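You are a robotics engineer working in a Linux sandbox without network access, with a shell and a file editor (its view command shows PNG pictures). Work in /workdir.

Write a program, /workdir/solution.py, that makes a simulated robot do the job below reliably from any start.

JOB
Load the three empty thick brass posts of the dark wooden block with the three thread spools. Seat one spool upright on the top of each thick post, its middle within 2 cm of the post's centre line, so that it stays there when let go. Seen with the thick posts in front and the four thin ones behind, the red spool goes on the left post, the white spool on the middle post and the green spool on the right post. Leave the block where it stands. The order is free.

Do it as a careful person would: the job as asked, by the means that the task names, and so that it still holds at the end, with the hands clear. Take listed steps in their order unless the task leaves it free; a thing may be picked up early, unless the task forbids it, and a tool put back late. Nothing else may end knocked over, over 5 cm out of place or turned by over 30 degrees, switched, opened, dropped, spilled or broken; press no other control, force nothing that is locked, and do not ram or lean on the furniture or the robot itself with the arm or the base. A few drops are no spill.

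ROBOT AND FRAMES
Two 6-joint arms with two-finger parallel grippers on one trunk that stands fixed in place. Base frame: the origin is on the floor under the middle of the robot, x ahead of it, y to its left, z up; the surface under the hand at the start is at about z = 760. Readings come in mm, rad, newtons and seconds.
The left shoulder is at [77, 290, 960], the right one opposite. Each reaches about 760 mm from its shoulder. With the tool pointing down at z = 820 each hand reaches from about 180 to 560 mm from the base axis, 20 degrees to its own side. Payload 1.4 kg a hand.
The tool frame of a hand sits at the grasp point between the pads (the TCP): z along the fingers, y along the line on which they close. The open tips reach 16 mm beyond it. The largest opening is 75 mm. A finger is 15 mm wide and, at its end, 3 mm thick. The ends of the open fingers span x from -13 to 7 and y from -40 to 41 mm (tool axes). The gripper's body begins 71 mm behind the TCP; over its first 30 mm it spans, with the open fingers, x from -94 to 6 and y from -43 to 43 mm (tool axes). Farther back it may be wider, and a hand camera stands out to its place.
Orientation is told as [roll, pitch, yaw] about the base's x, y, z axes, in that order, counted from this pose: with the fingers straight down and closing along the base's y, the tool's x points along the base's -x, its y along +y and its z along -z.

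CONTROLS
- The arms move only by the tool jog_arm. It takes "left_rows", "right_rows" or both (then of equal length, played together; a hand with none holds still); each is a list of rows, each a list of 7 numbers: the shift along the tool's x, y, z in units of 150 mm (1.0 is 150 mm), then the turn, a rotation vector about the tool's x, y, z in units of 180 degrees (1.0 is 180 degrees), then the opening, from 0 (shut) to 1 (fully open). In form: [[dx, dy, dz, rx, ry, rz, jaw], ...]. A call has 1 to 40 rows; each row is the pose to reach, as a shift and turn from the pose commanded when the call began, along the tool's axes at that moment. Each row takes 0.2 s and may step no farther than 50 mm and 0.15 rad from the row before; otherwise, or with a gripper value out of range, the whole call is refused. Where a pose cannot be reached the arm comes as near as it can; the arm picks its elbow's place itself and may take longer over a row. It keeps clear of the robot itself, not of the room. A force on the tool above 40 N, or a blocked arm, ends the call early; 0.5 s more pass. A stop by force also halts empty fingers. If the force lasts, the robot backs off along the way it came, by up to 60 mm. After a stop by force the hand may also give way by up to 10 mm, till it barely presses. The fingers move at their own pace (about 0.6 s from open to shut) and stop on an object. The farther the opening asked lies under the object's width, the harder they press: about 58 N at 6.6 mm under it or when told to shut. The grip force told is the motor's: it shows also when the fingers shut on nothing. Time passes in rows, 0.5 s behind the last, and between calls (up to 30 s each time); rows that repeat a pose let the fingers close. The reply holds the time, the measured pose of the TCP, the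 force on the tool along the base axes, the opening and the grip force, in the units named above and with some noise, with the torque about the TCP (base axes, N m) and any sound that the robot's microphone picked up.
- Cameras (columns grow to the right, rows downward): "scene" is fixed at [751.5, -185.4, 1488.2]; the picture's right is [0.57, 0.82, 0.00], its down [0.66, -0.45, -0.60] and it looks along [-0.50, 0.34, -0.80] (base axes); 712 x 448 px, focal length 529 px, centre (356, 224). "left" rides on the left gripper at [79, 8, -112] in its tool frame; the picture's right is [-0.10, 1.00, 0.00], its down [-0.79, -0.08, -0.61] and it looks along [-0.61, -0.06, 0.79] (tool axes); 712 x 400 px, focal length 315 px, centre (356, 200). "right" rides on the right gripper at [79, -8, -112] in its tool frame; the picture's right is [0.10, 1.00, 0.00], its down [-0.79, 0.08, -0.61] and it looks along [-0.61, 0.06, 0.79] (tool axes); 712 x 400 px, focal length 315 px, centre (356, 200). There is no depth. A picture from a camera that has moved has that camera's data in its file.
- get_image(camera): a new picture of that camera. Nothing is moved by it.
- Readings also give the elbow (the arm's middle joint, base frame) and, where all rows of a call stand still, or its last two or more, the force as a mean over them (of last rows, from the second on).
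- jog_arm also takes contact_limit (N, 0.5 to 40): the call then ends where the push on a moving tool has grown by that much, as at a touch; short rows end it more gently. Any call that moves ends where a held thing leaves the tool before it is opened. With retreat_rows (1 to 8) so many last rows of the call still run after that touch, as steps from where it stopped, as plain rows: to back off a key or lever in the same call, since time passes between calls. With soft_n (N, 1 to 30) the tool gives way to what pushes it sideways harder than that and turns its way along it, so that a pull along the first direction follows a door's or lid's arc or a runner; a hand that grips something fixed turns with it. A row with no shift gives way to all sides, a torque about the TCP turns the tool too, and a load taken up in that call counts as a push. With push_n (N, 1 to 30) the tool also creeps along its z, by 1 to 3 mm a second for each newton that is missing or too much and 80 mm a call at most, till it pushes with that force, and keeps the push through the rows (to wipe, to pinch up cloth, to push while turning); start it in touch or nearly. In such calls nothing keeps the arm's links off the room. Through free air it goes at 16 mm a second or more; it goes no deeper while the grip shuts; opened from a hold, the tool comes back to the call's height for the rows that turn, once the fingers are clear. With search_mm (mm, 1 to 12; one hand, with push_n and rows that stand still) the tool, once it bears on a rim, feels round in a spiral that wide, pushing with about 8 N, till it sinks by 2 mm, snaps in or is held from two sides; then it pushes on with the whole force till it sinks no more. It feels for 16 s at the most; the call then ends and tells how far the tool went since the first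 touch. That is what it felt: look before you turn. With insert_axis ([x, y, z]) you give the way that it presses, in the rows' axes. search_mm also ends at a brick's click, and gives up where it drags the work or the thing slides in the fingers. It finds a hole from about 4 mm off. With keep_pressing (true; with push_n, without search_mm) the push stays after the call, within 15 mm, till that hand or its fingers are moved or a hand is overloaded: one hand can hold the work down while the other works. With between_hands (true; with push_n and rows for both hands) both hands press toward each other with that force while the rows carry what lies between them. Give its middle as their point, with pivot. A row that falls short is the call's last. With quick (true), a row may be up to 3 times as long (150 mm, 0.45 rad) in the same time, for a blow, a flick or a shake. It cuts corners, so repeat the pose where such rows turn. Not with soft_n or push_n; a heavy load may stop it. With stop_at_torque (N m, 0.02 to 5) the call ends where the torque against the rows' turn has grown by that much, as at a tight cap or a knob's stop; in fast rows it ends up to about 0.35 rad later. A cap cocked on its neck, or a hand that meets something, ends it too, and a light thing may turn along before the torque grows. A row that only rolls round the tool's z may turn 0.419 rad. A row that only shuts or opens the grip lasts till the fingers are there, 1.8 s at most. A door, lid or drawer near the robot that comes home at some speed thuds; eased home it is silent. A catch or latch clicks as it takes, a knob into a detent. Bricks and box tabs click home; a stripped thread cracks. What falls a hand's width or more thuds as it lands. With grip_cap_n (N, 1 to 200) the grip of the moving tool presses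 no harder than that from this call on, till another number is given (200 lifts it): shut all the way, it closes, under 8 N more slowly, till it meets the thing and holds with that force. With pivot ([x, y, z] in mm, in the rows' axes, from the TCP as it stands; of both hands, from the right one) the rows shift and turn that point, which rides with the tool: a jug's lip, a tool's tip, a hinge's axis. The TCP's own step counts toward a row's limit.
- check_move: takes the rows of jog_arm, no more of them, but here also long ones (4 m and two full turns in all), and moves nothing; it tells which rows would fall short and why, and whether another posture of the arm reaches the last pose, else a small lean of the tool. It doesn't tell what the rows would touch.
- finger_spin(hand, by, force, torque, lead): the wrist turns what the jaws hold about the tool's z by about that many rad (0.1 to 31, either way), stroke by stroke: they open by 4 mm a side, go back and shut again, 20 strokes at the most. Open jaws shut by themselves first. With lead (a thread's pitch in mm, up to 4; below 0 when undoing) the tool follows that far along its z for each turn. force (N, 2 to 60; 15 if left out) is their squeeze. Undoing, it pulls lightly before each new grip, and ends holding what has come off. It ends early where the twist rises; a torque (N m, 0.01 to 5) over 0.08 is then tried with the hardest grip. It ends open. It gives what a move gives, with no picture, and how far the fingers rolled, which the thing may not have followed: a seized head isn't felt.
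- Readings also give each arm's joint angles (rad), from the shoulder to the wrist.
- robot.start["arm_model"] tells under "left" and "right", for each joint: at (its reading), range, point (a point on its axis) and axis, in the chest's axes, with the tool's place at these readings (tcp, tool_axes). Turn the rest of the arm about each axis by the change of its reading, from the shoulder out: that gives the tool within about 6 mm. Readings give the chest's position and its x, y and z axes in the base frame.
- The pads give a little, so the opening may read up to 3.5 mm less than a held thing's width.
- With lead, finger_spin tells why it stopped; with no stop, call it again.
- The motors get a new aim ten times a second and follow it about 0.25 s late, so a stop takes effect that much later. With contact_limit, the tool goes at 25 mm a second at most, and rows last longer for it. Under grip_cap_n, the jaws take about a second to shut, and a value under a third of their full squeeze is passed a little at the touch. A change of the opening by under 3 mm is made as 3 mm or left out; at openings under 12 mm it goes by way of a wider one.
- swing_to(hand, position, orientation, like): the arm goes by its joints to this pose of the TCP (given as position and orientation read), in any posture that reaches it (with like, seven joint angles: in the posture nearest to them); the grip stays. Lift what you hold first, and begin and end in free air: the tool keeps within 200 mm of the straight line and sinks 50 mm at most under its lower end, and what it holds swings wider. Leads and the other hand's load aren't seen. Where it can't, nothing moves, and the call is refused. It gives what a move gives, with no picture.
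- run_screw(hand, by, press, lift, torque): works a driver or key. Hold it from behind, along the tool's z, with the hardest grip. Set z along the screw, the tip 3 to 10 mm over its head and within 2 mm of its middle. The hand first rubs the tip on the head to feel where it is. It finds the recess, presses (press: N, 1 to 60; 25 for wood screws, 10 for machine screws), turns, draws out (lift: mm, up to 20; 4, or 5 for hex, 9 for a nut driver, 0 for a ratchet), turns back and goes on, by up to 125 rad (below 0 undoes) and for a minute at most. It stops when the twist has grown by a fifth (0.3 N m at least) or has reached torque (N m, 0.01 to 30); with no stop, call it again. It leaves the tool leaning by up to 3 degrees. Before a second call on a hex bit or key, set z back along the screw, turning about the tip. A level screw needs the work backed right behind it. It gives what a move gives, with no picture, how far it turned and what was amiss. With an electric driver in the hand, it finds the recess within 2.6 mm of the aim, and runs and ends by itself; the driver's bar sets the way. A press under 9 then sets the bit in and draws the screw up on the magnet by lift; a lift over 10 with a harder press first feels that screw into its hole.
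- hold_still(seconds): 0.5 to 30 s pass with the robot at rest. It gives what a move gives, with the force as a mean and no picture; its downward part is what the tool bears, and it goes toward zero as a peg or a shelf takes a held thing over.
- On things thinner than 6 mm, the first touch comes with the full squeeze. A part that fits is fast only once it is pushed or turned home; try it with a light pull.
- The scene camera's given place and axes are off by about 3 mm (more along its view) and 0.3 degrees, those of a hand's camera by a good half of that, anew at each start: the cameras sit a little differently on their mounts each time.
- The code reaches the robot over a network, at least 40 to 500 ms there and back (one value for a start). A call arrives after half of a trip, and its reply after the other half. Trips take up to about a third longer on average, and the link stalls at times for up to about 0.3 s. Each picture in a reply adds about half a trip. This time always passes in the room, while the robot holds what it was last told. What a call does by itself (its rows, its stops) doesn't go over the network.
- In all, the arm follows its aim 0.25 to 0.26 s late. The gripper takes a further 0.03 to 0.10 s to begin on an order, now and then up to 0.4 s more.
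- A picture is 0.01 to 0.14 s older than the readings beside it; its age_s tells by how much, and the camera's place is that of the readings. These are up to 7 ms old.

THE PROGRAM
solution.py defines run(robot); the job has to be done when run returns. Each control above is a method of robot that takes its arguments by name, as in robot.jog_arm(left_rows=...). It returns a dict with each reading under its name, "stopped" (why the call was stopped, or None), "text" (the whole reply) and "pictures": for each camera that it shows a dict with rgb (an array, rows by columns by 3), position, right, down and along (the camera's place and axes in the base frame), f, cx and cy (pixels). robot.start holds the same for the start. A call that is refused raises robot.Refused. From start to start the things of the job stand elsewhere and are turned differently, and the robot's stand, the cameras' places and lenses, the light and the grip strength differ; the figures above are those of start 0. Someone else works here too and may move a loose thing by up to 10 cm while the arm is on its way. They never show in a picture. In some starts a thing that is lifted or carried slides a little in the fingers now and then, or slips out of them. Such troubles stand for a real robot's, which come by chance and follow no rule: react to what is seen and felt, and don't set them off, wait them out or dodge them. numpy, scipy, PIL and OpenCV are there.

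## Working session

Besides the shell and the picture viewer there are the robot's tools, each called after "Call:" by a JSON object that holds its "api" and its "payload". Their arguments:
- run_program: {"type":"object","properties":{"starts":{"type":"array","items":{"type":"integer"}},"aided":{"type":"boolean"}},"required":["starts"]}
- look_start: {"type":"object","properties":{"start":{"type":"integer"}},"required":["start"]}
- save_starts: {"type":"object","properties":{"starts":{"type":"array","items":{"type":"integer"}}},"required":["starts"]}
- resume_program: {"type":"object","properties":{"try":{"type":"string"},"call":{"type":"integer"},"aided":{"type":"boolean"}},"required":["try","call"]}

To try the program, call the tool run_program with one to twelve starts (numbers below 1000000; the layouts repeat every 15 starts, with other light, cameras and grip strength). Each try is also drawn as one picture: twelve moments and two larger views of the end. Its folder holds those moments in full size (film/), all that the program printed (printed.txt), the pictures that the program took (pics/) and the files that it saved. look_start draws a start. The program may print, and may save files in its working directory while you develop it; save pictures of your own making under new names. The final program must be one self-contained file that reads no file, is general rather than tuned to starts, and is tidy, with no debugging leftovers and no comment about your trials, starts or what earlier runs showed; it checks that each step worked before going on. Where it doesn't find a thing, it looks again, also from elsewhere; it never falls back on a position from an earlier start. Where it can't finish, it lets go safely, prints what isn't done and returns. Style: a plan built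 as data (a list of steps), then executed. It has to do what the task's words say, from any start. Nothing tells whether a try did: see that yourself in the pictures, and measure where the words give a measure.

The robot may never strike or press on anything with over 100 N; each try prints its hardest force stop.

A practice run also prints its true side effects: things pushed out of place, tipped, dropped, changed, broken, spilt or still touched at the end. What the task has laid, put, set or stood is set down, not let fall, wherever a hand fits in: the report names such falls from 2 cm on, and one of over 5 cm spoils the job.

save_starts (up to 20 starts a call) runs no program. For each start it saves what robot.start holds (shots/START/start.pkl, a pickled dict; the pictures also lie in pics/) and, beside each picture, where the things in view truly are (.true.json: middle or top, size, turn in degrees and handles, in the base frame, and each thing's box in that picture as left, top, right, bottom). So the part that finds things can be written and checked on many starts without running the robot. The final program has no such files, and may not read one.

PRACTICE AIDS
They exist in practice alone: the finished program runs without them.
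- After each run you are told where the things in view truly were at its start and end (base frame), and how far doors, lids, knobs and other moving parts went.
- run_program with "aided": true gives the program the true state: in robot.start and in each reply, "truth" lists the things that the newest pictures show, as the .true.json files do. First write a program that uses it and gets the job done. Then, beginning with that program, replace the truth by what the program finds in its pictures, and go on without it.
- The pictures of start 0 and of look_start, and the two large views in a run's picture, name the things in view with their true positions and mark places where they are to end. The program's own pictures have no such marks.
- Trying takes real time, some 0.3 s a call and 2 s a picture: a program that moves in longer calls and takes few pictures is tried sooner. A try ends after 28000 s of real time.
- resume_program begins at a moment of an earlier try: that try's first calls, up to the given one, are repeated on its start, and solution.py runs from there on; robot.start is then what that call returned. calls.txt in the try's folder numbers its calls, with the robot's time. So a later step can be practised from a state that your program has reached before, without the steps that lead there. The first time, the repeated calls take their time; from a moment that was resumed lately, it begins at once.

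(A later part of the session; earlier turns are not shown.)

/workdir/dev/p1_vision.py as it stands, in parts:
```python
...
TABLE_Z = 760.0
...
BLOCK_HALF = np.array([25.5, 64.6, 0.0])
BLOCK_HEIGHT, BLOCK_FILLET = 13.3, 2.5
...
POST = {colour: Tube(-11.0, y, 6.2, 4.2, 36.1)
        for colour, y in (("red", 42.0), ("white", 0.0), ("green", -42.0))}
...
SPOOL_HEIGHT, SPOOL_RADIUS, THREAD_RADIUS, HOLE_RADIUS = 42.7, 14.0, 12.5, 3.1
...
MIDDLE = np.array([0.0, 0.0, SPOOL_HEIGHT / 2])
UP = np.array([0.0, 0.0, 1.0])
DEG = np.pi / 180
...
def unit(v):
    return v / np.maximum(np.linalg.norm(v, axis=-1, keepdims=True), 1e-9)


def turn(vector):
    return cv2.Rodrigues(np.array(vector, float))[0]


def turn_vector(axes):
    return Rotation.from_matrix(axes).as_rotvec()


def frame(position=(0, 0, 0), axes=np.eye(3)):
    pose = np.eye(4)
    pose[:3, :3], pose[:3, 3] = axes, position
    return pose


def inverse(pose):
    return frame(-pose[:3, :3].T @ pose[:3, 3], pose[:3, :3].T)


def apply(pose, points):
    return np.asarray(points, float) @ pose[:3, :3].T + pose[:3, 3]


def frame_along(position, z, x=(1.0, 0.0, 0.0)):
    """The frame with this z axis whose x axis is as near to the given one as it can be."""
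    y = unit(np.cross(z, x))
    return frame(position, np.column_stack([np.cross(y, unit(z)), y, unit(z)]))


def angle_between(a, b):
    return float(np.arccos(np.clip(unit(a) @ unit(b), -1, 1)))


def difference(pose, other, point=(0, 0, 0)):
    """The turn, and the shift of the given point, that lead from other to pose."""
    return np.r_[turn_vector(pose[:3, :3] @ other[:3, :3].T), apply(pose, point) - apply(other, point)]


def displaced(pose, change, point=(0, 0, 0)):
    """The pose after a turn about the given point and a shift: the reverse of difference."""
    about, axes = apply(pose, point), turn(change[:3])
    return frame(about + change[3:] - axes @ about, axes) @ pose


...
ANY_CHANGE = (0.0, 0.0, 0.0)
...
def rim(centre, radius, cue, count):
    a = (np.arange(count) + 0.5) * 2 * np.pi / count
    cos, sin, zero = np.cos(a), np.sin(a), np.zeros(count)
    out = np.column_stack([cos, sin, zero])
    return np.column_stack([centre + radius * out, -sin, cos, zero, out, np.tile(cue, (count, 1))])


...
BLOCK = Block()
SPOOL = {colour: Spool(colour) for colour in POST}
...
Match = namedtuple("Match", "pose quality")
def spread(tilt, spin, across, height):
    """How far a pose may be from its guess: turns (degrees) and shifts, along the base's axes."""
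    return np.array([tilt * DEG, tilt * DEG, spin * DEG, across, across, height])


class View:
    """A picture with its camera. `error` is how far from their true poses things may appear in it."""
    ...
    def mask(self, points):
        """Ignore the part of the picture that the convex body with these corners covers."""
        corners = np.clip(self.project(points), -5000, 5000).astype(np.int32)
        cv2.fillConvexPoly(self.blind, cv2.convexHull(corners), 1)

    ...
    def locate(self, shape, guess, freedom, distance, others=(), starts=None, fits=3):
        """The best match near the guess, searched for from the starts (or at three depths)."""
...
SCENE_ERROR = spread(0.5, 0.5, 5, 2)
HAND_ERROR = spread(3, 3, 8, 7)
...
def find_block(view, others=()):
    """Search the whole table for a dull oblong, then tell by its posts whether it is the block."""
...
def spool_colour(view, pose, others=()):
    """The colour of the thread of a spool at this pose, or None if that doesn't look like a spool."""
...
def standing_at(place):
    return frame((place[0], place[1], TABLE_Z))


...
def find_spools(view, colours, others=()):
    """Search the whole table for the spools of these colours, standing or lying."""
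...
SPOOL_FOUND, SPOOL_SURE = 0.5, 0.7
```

Call:
{"api": "save_starts", "payload": {"starts": [15,16,17,18,19,20,21,22,23,24,25,26,27,28,29,30,31,32,33,34]}}

```text
shots/15: start.pkl, pics/000_scene.true.json, pics/000_right.true.json, pics/000_left.true.json
shots/16: start.pkl, pics/000_scene.true.json, pics/000_right.true.json, pics/000_left.true.json
shots/17: start.pkl, pics/000_scene.true.json, pics/000_right.true.json, pics/000_left.true.json
shots/18: start.pkl, pics/000_scene.true.json, pics/000_right.true.json, pics/000_left.true.json
shots/19: start.pkl, pics/000_scene.true.json, pics/000_right.true.json, pics/000_left.true.json
shots/20: start.pkl, pics/000_scene.true.json, pics/000_right.true.json, pics/000_left.true.json
shots/21: start.pkl, pics/000_scene.true.json, pics/000_right.true.json, pics/000_left.true.json
shots/22: start.pkl, pics/000_scene.true.json, pics/000_right.true.json, pics/000_left.true.json
shots/23: start.pkl, pics/000_scene.true.json, pics/000_right.true.json, pics/000_left.true.json
shots/24: start.pkl, pics/000_scene.true.json, pics/000_right.true.json, pics/000_left.true.json
shots/25: start.pkl, pics/000_scene.true.json, pics/000_right.true.json, pics/000_left.true.json
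shots/26: start.pkl, pics/000_scene.true.json, pics/000_right.true.json, pics/000_left.true.json
shots/27: start.pkl, pics/000_scene.true.json, pics/000_right.true.json, pics/000_left.true.json
shots/28: start.pkl, pics/000_scene.true.json, pics/000_right.true.json, pics/000_left.true.json
shots/29: start.pkl, pics/000_scene.true.json, pics/000_right.true.json, pics/000_left.true.json
shots/30: start.pkl, pics/000_scene.true.json, pics/000_right.true.json, pics/000_left.true.json
shots/31: start.pkl, pics/000_scene.true.json, pics/000_right.true.json, pics/000_left.true.json
shots/32: start.pkl, pics/000_scene.true.json, pics/000_right.true.json, pics/000_left.true.json
shots/33: start.pkl, pics/000_scene.true.json, pics/000_right.true.json, pics/000_left.true.json
shots/34: start.pkl, pics/000_scene.true.json, pics/000_right.true.json, pics/000_left.true.json
```

```bash
cd /workdir; cat > dev/p2_arm.py <<'E'


# ---------------------------------------------------------------- the arms

TOOL_DOWN = np.diag([-1.0, 1.0, -1.0])
WIDEST = 75.0
SLACK = np.array([4.5, 13.0, 8.0, 5.0, 6.0, 6.0]) * 1e-3   # how far each joint trails its aim
REVERSAL_COST = np.array([1.5, 2.0, 1.0, 0.6, 0.6, 0.2]) ** 2  # scatter (mm^2) from turning it back

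# A finger in the tool's frame, with y counted outwards from its pad.
FINGER = np.array([(x, y, z) for z, back, front, thick in
                   ((16, -8, 5, 3), (8, -12, 7, 4), (0, -14, 8, 5), (-10, -21, 9, 8),
                    (-20, -28, 10, 11), (-38, -45, 11, 20), (-62, -60, 12, 27))
                   for x in (back, (back + front) / 2, front) for y in (0, thick)], float)
HOUSING = np.array([(x, y, -62) for x in (-94, -45) for y in (-65, 0, 65)] +
                   [(85 + x, y, -120 + z) for x in (-22, 22) for y in (-28, 0, 28) for z in (-22, 22)], float)


class Setback(Exception):
    """A step didn't work out. The hands are cleared, and the plan is made anew."""


def hand_axes(heading, tilt):
    """Fingers that close level and lean forwards from straight down, towards the heading."""
    return turn(UP * heading) @ turn((0, -tilt, 0)) @ TOOL_DOWN


def fingers(opening):
    return [(FINGER + (0, opening / 2, 0)) * (1, side, 1) for side in (1, -1)]


def between(start, end, pace):
    """Poses along the straight way from start to end, at most pace mm and 0.1 rad apart."""
    change = difference(end, start)
    count = int(max(1, np.ceil(np.linalg.norm(change[3:]) / pace), np.ceil(np.linalg.norm(change[:3]) / 0.1)))
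    return [displaced(start, change * k / count) for k in range(1, count + 1)]


class Arm:
    def __init__(self, robot, side):
        self.robot, self.side, self.sign = robot, side, 1 if side == "left" else -1
        model = robot.start["arm_model"][side]
        chest = frame(robot.start["chest position"], np.array(robot.start["chest axes"]).T)
        live = [i for i, axis in enumerate(model["axis"]) if any(axis)]
        self.points = apply(chest, np.array(model["point"])[live])
        self.axes = unit(np.array(model["axis"])[live] @ chest[:3, :3].T)
        self.rest = np.array(model["at"])[live]
        self.limits = np.array(model["range"])[live]
        self.tool = chest @ frame_along(model["tcp"], np.array(model["tool_axes"][2]), model["tool_axes"][0])
        self.read(robot.start)
        self.aim = self.pose            # the pose last commanded
        self.opening = self.width       # the opening last commanded
        self.error = np.zeros(6)        # how things near the hand appear turned and shifted to its camera

    def read(self, reply):
        axes = Rotation.from_euler("xyz", reply[self.side + "_orientation"]).as_matrix() @ TOOL_DOWN
        self.pose = frame(reply[self.side + "_position"], axes)
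        self.width = reply[self.side + "_grip_width"]

    def bearing(self, place):
        """The heading from the arm's base to a place."""
        x, y = (place - self.points[0])[:2]
        return np.arctan2(y, x)

    def forward(self, joints, point=(0, 0, 0)):
        """The tool's pose at these joint angles, and how each joint turns it and shifts the point."""
        chain, axes, points = np.eye(4), [], []
        for on_axis, axis, angle in zip(self.points, self.axes, joints - self.rest):
            axes.append(chain[:3, :3] @ axis)
            points.append(apply(chain, on_axis))
            rotation = turn(axis * angle)
            chain = chain @ frame(on_axis - rotation @ on_axis, rotation)
        pose = chain @ self.tool
        return pose, np.hstack([axes, np.cross(axes, apply(pose, point) - points)]).T

    def solve(self, pose):
        """The joint angles for a pose, elbow up, or None if it is out of reach."""
        joints = np.array([-self.sign * self.bearing(pose[:3, 3]), 0.6, 1.6, 0.5, 1.57, 0.0])
        weights = np.array([200, 200, 200, 1, 1, 1.0])
        for _ in range(25):
            now, slope = self.forward(joints)
            miss, slope = difference(pose, now) * weights, slope * weights[:, None]
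            if np.linalg.norm(miss) < 0.02:
                return joints
            step = np.linalg.solve(slope.T @ slope + 20 * np.eye(6), slope.T @ miss)
            joints = np.clip(joints + step / max(1, np.abs(step).max() / 0.6), *self.limits.T)
        return None

    def room(self, pose):
        """How far the joints stay from their limits, and the elbow from straight; below 0: too near."""
        joints = self.solve(pose)
        if joints is None:
            return -1.0
        return min(np.min(joints - self.limits[:, 0]) - 0.08, np.min(self.limits[:, 1] - joints) - 0.08,
                   joints[2] - 0.4)

    def lead(self):
        """The joint angles, and how far each joint's aim lies beyond its angle."""
        joints, aimed = self.solve(self.pose), self.solve(self.aim)
        if joints is None or aimed is None:
            return joints, None
        return joints, aimed - joints

    def play(self, poses):
        """Command the poses one after the other. Any stop ends the move with a Setback."""
        for first in range(0, len(poses), 40):
            steps = [inverse(self.aim) @ pose for pose in poses[first:first + 40]]
            rows = [np.r_[s[:3, 3] / 150, turn_vector(s[:3, :3]) / np.pi, min(self.opening / WIDEST, 1)].tolist()
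                    for s in steps]
            reply = self.robot.jog_arm(**{self.side + "_rows": rows})
            self.read(reply)
            self.aim = self.aim @ steps[-1]
            behind = difference(self.aim, self.pose)
            if reply["stopped"] or np.linalg.norm(behind[3:]) > 25 or np.linalg.norm(behind[:3]) > 4 * DEG:
                self.aim = self.pose
                raise Setback(f"the {self.side} arm stopped: {reply['stopped'] or 'it fell short'}")
        joints, lead = self.lead()
        if lead is not None and np.any(np.abs(lead) > 1.5 * SLACK):
            self.aim = self.forward(joints + np.clip(lead, -1.5 * SLACK, 1.5 * SLACK))[0]

    def move(self, *waypoints, pace=30.0):
        """Go through the waypoints, aiming past the last by as much as the joints will trail."""
        path = [self.aim, *waypoints]
        before, after = self.solve(path[-2]), self.solve(path[-1])
        if before is not None and after is not None:
            path[-1] = self.forward(after + 0.7 * np.clip(after - before, -SLACK, SLACK))[0]
        self.play([pose for a, b in zip(path, path[1:]) for pose in between(a, b, pace)])

    def creep(self, target, point=(0, 0, 0), within=0.7, tries=4):
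        """Close in on a nearby pose by the readings, with the joints that do so most surely."""
        weights = np.array([50, 50, 50, 1, 1, 1.0])
        for _ in range(tries):
            miss = difference(target, self.pose, point)
            if np.linalg.norm(miss[3:]) < within and np.linalg.norm(miss[:3]) < 1.3 * DEG:
                return
            joints, lead = self.lead()
            if lead is None:
                raise Setback(f"the {self.side} arm is at the end of its reach")
            miss, slope = miss * weights, self.forward(joints, point)[1] * weights[:, None]
            options = []
            for pattern in range(1, 64):
                used = (pattern >> np.arange(6)) & 1
                step = np.linalg.lstsq(slope * used, miss, rcond=None)[0] * used
                scatter = np.where(step * lead > 0, 0.02, 0.3 * REVERSAL_COST) @ used
                options.append((np.sum((slope @ step - miss) ** 2) + scatter, step))
            step = min(options, key=lambda option: option[0])[1]
            push = np.sign(step) * np.maximum(np.sign(step) * lead, 0.75 * SLACK)
            aim = self.forward(joints + np.where(step == 0, lead, step + push))[0]
            self.play(between(self.aim, aim, 6.0))

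    def grip(self, opening):
        self.opening = opening
        self.play([self.aim] * 5)

    def look(self, past_fingers=True):
        view = View(self.robot.get_image(camera=self.side)["pictures"][self.side], HAND_ERROR)
        if past_fingers:
            for finger in fingers(self.width):
                view.mask(apply(self.pose, finger))
            view.blind = cv2.dilate(view.blind, np.ones((7, 7), np.uint8))
        return view

    def apparent(self, pose):
        """Where a thing near the hand is expected to appear to its camera."""
        return displaced(pose, self.error)
E
cat > dev/p3_job.py <<'E'


# ---------------------------------------------------------------- the job

TILT = 35 * DEG             # gives the reach, and lets the hand's camera see under the spool
GRIP_HEIGHT = 27.0          # of the grasp point above the spool's foot
HOLD = frame(UP * GRIP_HEIGHT, hand_axes(0, TILT))      # the tool in the frame of the spool it holds
TRAVEL_Z = TABLE_Z + 150
HOVER_GAP, HOVER_BACK = 30.0, 20.0
RELEASE_OPENING = 48.0
TRUNK_FRONT, TRUNK_TOP = 185.0, 880.0
BLOCK_FOUND = 0.38
SPOOL_HULL = np.vstack([rim(UP * z, SPOOL_RADIUS, ANY_CHANGE, 12)[:, :3] for z in (0, 21, SPOOL_HEIGHT)])

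Step = namedtuple("Step", "action colour")
Grip = namedtuple("Grip", "arm heading opening")


def facing(pose, heading):
    """The pose turned about its own z axis so that its x axis points towards the heading."""
    return frame_along(pose[:3, 3], pose[:3, 2], (np.cos(heading), np.sin(heading), 0))


def raised(pose, z):
    return frame(UP * max(0.0, z - pose[2, 3])) @ pose


def on_post(block, colour, gap=0.0):
    post = POST[colour]
    return block @ frame((post.x, post.y, post.top + gap))


def wrapped(angle):
    return (angle + np.pi) % (2 * np.pi) - np.pi


class Job:
    def __init__(self, robot):
        self.robot = robot
        self.arms = [Arm(robot, "left"), Arm(robot, "right")]
        self.block = None       # the block's pose
        self.spools = {}        # the poses of the spools that are not in a hand
        self.seated = set()
        self.holder = None      # the arm that holds a spool ...
        self.held = None        # ... and that spool's pose in the tool's frame

    # ---- what is in the way

    def things(self, but=None):
        found = [(SPOOL[colour], pose) for colour, pose in self.spools.items() if colour != but]
        return found + ([(BLOCK, self.block)] if self.block is not None else [])

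    def clearance(self, tool, opening, but=None):
        """The least distance of the hand, and of what it holds, from the other things and the trunk."""
        hull = fingers(opening) + [HOUSING] + ([apply(self.held, SPOOL_HULL)] if self.holder else [])
        points = apply(tool, np.vstack(hull))
        least = np.min(np.hypot(np.maximum(points[:, 0] - TRUNK_FRONT, 0), np.maximum(points[:, 2] - TRUNK_TOP, 0)))
        for shape, pose in self.things(but):
            local = apply(inverse(pose), points)
            for x, y, radius, bottom, top in shape.solids:
                beside = np.hypot(local[:, 0] - x, local[:, 1] - y) - radius
                beyond = np.maximum(bottom - local[:, 2], local[:, 2] - top)
                least = min(least, np.min(np.hypot(np.maximum(beside, 0), np.maximum(beyond, 0))))
            if shape is BLOCK:
                outside = np.maximum(np.abs(local) - BLOCK_HALF - UP * BLOCK_HEIGHT, 0)
                least = min(least, np.min(np.linalg.norm(outside, axis=1)))
        return least

    def travel(self, arm, goal, level=TRAVEL_Z):
        """Rise, cross over and come down, as low as the things on the way allow."""
        opening = arm.width
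        for lift in (0, 20, 40, 70):
            start, end = (raised(pose, max(level + lift, min(goal[2, 3], arm.aim[2, 3])))
                          for pose in (arm.aim, goal))
            way = between(start, end, 15)
            if all(self.clearance(pose, opening) > 14 for pose in way[1:]):
                break
        if arm.solve(goal) is None or any(arm.solve(pose) is None for pose in way[::2]):
            raise Setback(f"the {arm.side} arm can't get there")
        stops = [arm.aim, start, end, goal]
        arm.move(*([b for a, b in zip(stops, stops[1:]) if np.abs(b - a).max() > 1e-6] or [goal]))

    def park(self, arm):
        rest = frame((260, 290 * arm.sign, 980), hand_axes(-25 * DEG * arm.sign, 20 * DEG))
        if np.linalg.norm(arm.pose[:3, 3] - rest[:3, 3]) > 25:
            self.travel(arm, rest)

    # ---- looking

    def scene(self):
        return View(self.robot.get_image(camera="scene")["pictures"]["scene"], SCENE_ERROR)

    def survey(self, _=None):
        for arm in self.arms:
            self.park(arm)
        view = self.scene()
        seated = [(SPOOL[c], self.spools[c]) for c in self.seated]
        match = Match(None, 0)
        if self.block is not None:
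            match = view.locate(BLOCK, self.block, view.error, 8, seated)
        if match.quality < BLOCK_FOUND:
            match = find_block(view)
        if match.quality < BLOCK_FOUND:
            raise Setback("the block is not to be seen")
        self.block = match.pose
        self.spools, self.seated = {}, set()
        for colour in POST:
            match = view.locate(SPOOL[colour], on_post(self.block, colour), spread(2, 2, 3, 1), 5)
            if match.quality > SPOOL_FOUND and spool_colour(view, match.pose) == colour:
                self.spools[colour] = match.pose
                self.seated.add(colour)
        loose = [colour for colour in POST if colour not in self.seated]
        self.spools.update({c: m.pose for c, m in find_spools(view, loose, self.things()).items()})

    # ---- picking up

    def seat_headings(self, arm, colour):
        """The headings with which this arm can seat the spool, each with its cost."""
        target, options = on_post(self.block, colour), []
        neighbours = [self.spools[c][:3, 3] - target[:3, 3] for c in self.seated]
        for heading in np.arange(-120, 121, 5) * DEG:
            spool = facing(target, heading)
            if any(n @ spool[:3, 0] < 0 and abs(n @ spool[:3, 1]) < 35 for n in neighbours):
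                continue
            clear = min([self.clearance(spool @ HOLD, w, colour) + k for w, k in ((28, 0), (RELEASE_OPENING, 0))])
            clear = min([clear + 5] + [self.neighbour_gap(spool @ HOLD, c) for c in self.seated])
            aside = abs(wrapped(heading - arm.bearing(target[:3, 3])))
            if clear > 4 and aside < 100 * DEG:
                room = min(arm.room(spool @ frame(UP * gap) @ HOLD) for gap in (0, HOVER_GAP + 10))
                if room > 0:
                    options.append((max(11 - clear, 0) + 2 * aside + 6 * max(0.6 - room, 0), heading))
        return sorted(options)

    def neighbour_gap(self, tool, colour):
        points = apply(inverse(self.spools[colour]) @ tool, np.vstack(fingers(28) + fingers(RELEASE_OPENING)))
        return np.min(np.hypot(np.maximum(np.hypot(points[:, 0], points[:, 1]) - SPOOL_RADIUS, 0),
                               np.maximum(points[:, 2] - SPOOL_HEIGHT, 0)))

    def choose_grip(self, colour):
        spool, options = self.spools[colour], []
        neighbours = [pose[:3, 3] - spool[:3, 3] for c, pose in self.spools.items() if c != colour]
        for arm in self.arms:
            seats = self.seat_headings(arm, colour)
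            if not seats:
                continue
            for heading in arm.bearing(spool[:3, 3]) + np.arange(-100, 101, 10) * DEG:
                at = facing(spool, heading)
                room = min(arm.room(at @ frame(UP * up) @ HOLD) for up in (0, 70))
                blocked = any(-120 < n @ at[:3, 0] < 0 and abs(n @ at[:3, 1]) < 30 for n in neighbours)
                for opening in (64.0, 50.0):
                    clear = self.clearance(at @ HOLD, opening, colour)
                    if room > 0 and clear > 3:
                        cost = (seats[0][0] + max(18 - clear, 0) + 2 * abs(wrapped(heading - seats[0][1])) +
                                6 * max(0.6 - room, 0) + 8 * blocked + 3 * (opening < 60))
                        options.append((cost, Grip(arm, heading, opening)))
        if not options:
            raise Setback(f"no hand gets at the {colour} spool")
        return min(options, key=lambda option: option[0])[1]

    def pick(self, colour):
        if colour not in self.spools:
            raise Setback(f"the {colour} spool is not to be seen")
        arm, heading, opening = self.choose_grip(colour)
        true = facing(self.spools[colour], heading)
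        spool = arm.apparent(true)
        arm.opening = opening
        self.travel(arm, spool @ frame((-25, 0, 60)) @ HOLD)
        freedom, distance = HAND_ERROR, 20
        for up in (24, 0, 0, 0, 0):
            view = arm.look()
            match = view.locate(SPOOL[colour], spool, freedom, distance)
            if match.quality < SPOOL_FOUND or spool_colour(view, match.pose) != colour:
                raise Setback(f"the {colour} spool is no longer where it was")
            spool, freedom, distance = facing(match.pose, heading), spread(1.5, 1.5, 3, 3), 8
            arm.error = difference(spool, true)
            miss = apply(inverse(spool) @ arm.pose, (0, 0, 0)) - HOLD[:3, 3]
            self.note("pick", match=match, miss=miss, view=view)
            if np.all(np.abs(miss) < (2.5, 1.5, 2.5)):
                break
            arm.creep(spool @ frame(UP * up) @ HOLD, within=1.0 + up / 12)
        else:
            raise Setback(f"the hand doesn't settle at the {colour} spool")
        arm.grip(0.0)
        if not 20 < arm.width < 32:
            raise Setback(f"the fingers missed the {colour} spool")
        self.holder, self.held = arm, inverse(arm.pose) @ spool
        del self.spools[colour]
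        self.check_hold(colour)
        arm.move(frame(UP * 30) @ arm.pose, pace=12)
        self.check_hold(colour)

    def check_hold(self, colour):
        """Measure how the spool lies in the fingers. Returns the picture."""
        arm = self.holder
        if arm.width < 20:
            raise Setback(f"the {colour} spool slipped out")
        view = arm.look(past_fingers=False)
        guess = arm.pose @ self.held
        match = view.locate(SPOOL[colour], guess, spread(4, 4, 3, 4), 8)
        self.note("hold", match=match, view=view)
        if match.quality < SPOOL_FOUND:
            raise Setback(f"the {colour} spool is not to be seen in the hand")
        self.held = inverse(arm.pose) @ frame_along(match.pose[:3, 3], match.pose[:3, 2], guess[:3, 0])
        for finger in fingers(arm.width):
            view.mask(apply(arm.pose, finger))
        view.blind = cv2.dilate(view.blind, np.ones((7, 7), np.uint8))
        return view

    # ---- seating

    def seat(self, colour):
        arm = self.holder
        headings = self.seat_headings(arm, colour)
        if not headings:
            raise Setback(f"the {arm.side} hand doesn't get to the {colour} spool's post")
        heading = headings[0][1]

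        def tool_at(gap, back=0.0):
            return facing(on_post(block, colour, gap), heading) @ frame((-back, 0, 0)) @ inverse(self.held)

        block = displaced(self.block, arm.error, apply(inverse(self.block), on_post(self.block, colour)[:3, 3]))
        hover = tool_at(HOVER_GAP, HOVER_BACK)
        self.travel(arm, hover, hover[2, 3])
        freedom, distance, gap = HAND_ERROR, 20, None
        for _ in range(14):
            view = self.check_hold(colour)
            others = [(SPOOL[colour], arm.pose @ self.held)] + [(SPOOL[c], on_post(block, c)) for c in self.seated]
            match = view.locate(BLOCK, block, freedom, distance, others, fits=3 if gap else 5)
            if match.quality < BLOCK_FOUND:
                raise Setback("the block is no longer where it was")
            block, freedom, distance = match.pose, spread(0.5, 0.5, 2, 1.5), 5
            spool = inverse(on_post(block, colour)) @ arm.pose @ self.held
            off, lean, height = np.hypot(*spool[:2, 3]), angle_between(spool[:3, 2], UP), spool[2, 3]
            self.note("seat", match=match, spool=spool, gap=gap, view=view, others=others)
            if gap is not None and gap < 0 and off < 2.0 and height < 1.0 and lean < 3 * DEG:
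                break
            if gap is None or off > 5:
                gap = 12.0
            elif gap > 5 or off > (1.3 if gap > 0 else 2.0) or lean > 2.5 * DEG:
                gap = 3.5
            else:
                gap = -1.5
            arm.creep(tool_at(gap), self.held[:3, 3], within=1.5 if gap > 5 else 0.7, tries=2 if gap < 0 else 4)
        else:
            raise Setback(f"the {colour} spool doesn't settle over its post")
        self.holder = None
        arm.grip(RELEASE_OPENING)
        self.note("released")
        arm.move(arm.pose @ frame((0, 0, -50)), pace=10)
        view = arm.look()
        match = view.locate(SPOOL[colour], on_post(block, colour), spread(2, 2, 3, 3), 8)
        self.note("after", match=match, view=view, spool=inverse(on_post(block, colour)) @ match.pose)
        if match.quality < SPOOL_FOUND:
            raise Setback(f"the {colour} spool didn't stay on its post")
        self.spools[colour] = on_post(self.block, colour)
        self.seated.add(colour)

    def note(self, *a, **k):
        pass


def run(robot):
    job = Job(robot)
    plan = [Step(action, colour) for colour in ("white", "red", "green")
            for action in (Job.survey, Job.pick, Job.seat)] + [Step(Job.survey, None)]
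    try:
        for step in plan:
            step.action(job, step.colour)
    except Setback as setback:
        print("SETBACK", setback)
    print("seated", job.seated)
E
cat > dev/dbg.py <<'E'


import pickle, time as _time
np.set_printoptions(precision=1, suppress=True, linewidth=200)
_LOG = []
_run = run
class _Spy:
    def __init__(s, r): s._r = r; s.start = r.start; s.Refused = r.Refused; s.truth = None; s.n = 0; s.t = 0; s.pic = None; s.npic = 0
    def jog_arm(s, **k):
        rep = s._r.jog_arm(**k); s.n += 1; s.t = rep['time']
        if rep['stopped']: print('   STOP', s.n, rep['stopped'])
        return rep
    def get_image(s, **k):
        rep = s._r.get_image(**k); s.n += 1; s.truth = rep.get('truth'); s.pic = rep['pictures'][k['camera']]; s.npic += 1
        return rep
    def __getattr__(s, k): s.n += 1; return getattr(s._r, k)
def _note(self, tag, **k):
    r = self.robot; o = f'{r.n:3d} t{r.t:5.1f} {tag}'
    if 'match' in k: o += f" q{k['match'].quality:.2f}"
    if 'miss' in k: o += f" miss {k['miss']}"
    if tag == 'hold' and k['match'].pose is not None:
        h = HOLD @ inverse(self.holder.pose) @ k['match'].pose
        o += f" {self.holder.side} w{self.holder.width} mid {apply(h, MIDDLE) - MIDDLE} lean {np.degrees(h[:2, 2])}"
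    if 'spool' in k: o += f" gap {k.get('gap')} foot {k['spool'][:3, 3]} lean {np.degrees(k['spool'][:2, 2])}"
    if 'text' in k: o += ' ' + k['text']
    if r.truth and tag in ('seat', 'after'):
        b = [t for t in r.truth if 'stand' in t['name']]
        if b:
            B = frame(np.array(b[0]['centre']) - [0, 0, 20], turn(UP * (b[0]['yaw'] + 90) * DEG))
            for t in r.truth:
                if t['name'] == 'thread spool' and t['centre'][2] > 800:
                    p = apply(inverse(B), t['centre']); y = min((42, 0, -42), key=lambda y: abs(y - p[1]))
                    o += f" TRUE{p - [-11, y, 57.4]}t{t['tilt']}"
    print(o)
    _LOG.append(dict(tag=tag, n=r.n, pic={a: b for a, b in r.pic.items() if a != 'rgb'} if r.pic else None, truth=r.truth, blind=np.packbits(k['view'].blind) if 'view' in k else None,
                     pose=k['match'].pose if 'match' in k else None, q=k['match'].quality if 'match' in k else None,
                     others=[(getattr(s, 'colour', 'block'), p) for s, p in k.get('others', [])],
                     arms={a.side: (a.pose, a.width) for a in self.arms}, spool=k.get('spool')))
Job.note = _note
def run(robot):
    t = _time.process_time()
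    try: _run(_Spy(robot))
    finally:
        pickle.dump(_LOG, open('log.pkl', 'wb')); print('cpu', round(_time.process_time() - t, 1))
E
cat > dev/build.sh <<'E'
cd /workdir; cat dev/p1_vision.py dev/p2_arm.py dev/p3_job.py > dev/whole.py; cat dev/whole.py dev/dbg.py > solution.py; python3 -c "import solution"
E
sh dev/build.sh; cat > dev/t_plan.py <<'E'
import sys,pickle,time,json;sys.path.insert(0,'dev')
from whole import *
class R: pass
for s in range(15):
    r=R();r.start=pickle.load(open(f'shots/{s}/start.pkl','rb'));T=json.load(open(f'shots/{s}/pics/000_scene.true.json'))['things']
    j=Job(r);tb=[x for x in T if 'stand' in x['name']][0];ts=sorted([x['centre'] for x in T if 'spool' in x['name']],key=lambda c:-c[1])
    j.block=frame(np.array(tb['centre'])-[0,0,20],turn(UP*(tb['yaw']+90)*DEG));j.spools={c:standing_at(p) for c,p in zip(POST,ts)}
    o=str(s);t=time.time()
    for c in ('white','red','green'):
        g=j.choose_grip(c);h=j.seat_headings(g.arm,c)[0]
        o+=f' | {c} {g.arm.side} pick {g.heading/DEG:.0f} w{g.opening} cl{j.clearance(facing(j.spools[c],g.heading)@HOLD,g.opening,c):.0f} seat {h[1]/DEG:.0f} cost{h[0]:.1f}'
        j.spools[c]=on_post(j.block,c);j.seated.add(c)
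    print(o,round(time.time()-t,1))
E
python3 dev/t_plan.py
```

```text
0 | white left pick -53 w64.0 cl20 seat -30 cost0.1 | red left pick -69 w64.0 cl90 seat -70 cost1.5 | green right pick 79 w64.0 cl30 seat 80 cost1.7 5.3
1 | white right pick 32 w64.0 cl19 seat 30 cost0.0 | red left pick -74 w64.0 cl69 seat -75 cost1.4 | green right pick 72 w64.0 cl39 seat 75 cost1.7 2.9
2 | white right pick 54 w64.0 cl20 seat 35 cost0.0 | red left pick -72 w64.0 cl40 seat -75 cost1.6 | green right pick 70 w64.0 cl81 seat 75 cost1.5 3.9
3 | white right pick 60 w64.0 cl20 seat 35 cost0.0 | red left pick -71 w64.0 cl92 seat -75 cost1.3 | green right pick 78 w64.0 cl26 seat 75 cost1.6 3.2
4 | white right pick 47 w64.0 cl29 seat 35 cost0.0 | red left pick -76 w64.0 cl55 seat -75 cost1.3 | green right pick 78 w64.0 cl48 seat 75 cost1.6 3.2
5 | white right pick 25 w64.0 cl36 seat 25 cost0.0 | red left pick -74 w64.0 cl85 seat -75 cost1.3 | green right pick 71 w64.0 cl50 seat 75 cost1.9 3.7
6 | white left pick -93 w64.0 cl30 seat -45 cost0.0 | red left pick -78 w64.0 cl47 seat -75 cost1.1 | green right pick 77 w64.0 cl46 seat 75 cost1.8 3.7
7 | white right pick 58 w64.0 cl19 seat 40 cost0.0 | red left pick -78 w64.0 cl59 seat -75 cost1.5 | green right pick 80 w64.0 cl35 seat 75 cost1.4 3.0
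8 | white left pick -38 w64.0 cl42 seat -40 cost0.1 | red left pick -77 w64.0 cl55 seat -75 cost1.4 | green right pick 75 w64.0 cl93 seat 75 cost1.7 3.4
9 | white left pick -63 w64.0 cl20 seat -40 cost0.1 | red left pick -73 w64.0 cl43 seat -75 cost1.3 | green right pick 80 w64.0 cl75 seat 75 cost1.9 3.9
10 | white left pick -38 w64.0 cl25 seat -40 cost0.1 | red left pick -75 w64.0 cl62 seat -75 cost1.3 | green right pick 76 w64.0 cl43 seat 75 cost1.9 3.8
11 | white left pick -21 w64.0 cl19 seat -30 cost0.0 | red left pick -23 w64.0 cl19 seat -75 cost1.7 | green right pick 74 w64.0 cl68 seat 75 cost1.7 4.0
12 | white left pick -48 w64.0 cl21 seat -40 cost0.1 | red left pick -73 w64.0 cl55 seat -75 cost1.3 | green right pick 74 w64.0 cl46 seat 75 cost1.9 3.4
13 | white left pick -26 w64.0 cl49 seat -30 cost0.0 | red left pick -79 w64.0 cl110 seat -75 cost1.7 | green right pick 70 w64.0 cl70 seat 75 cost1.7 3.7
14 | white right pick 119 w64.0 cl30 seat 30 cost0.1 | red left pick -75 w64.0 cl73 seat -75 cost2.2 | green right pick 79 w64.0 cl46 seat 75 cost1.8 4.7
```

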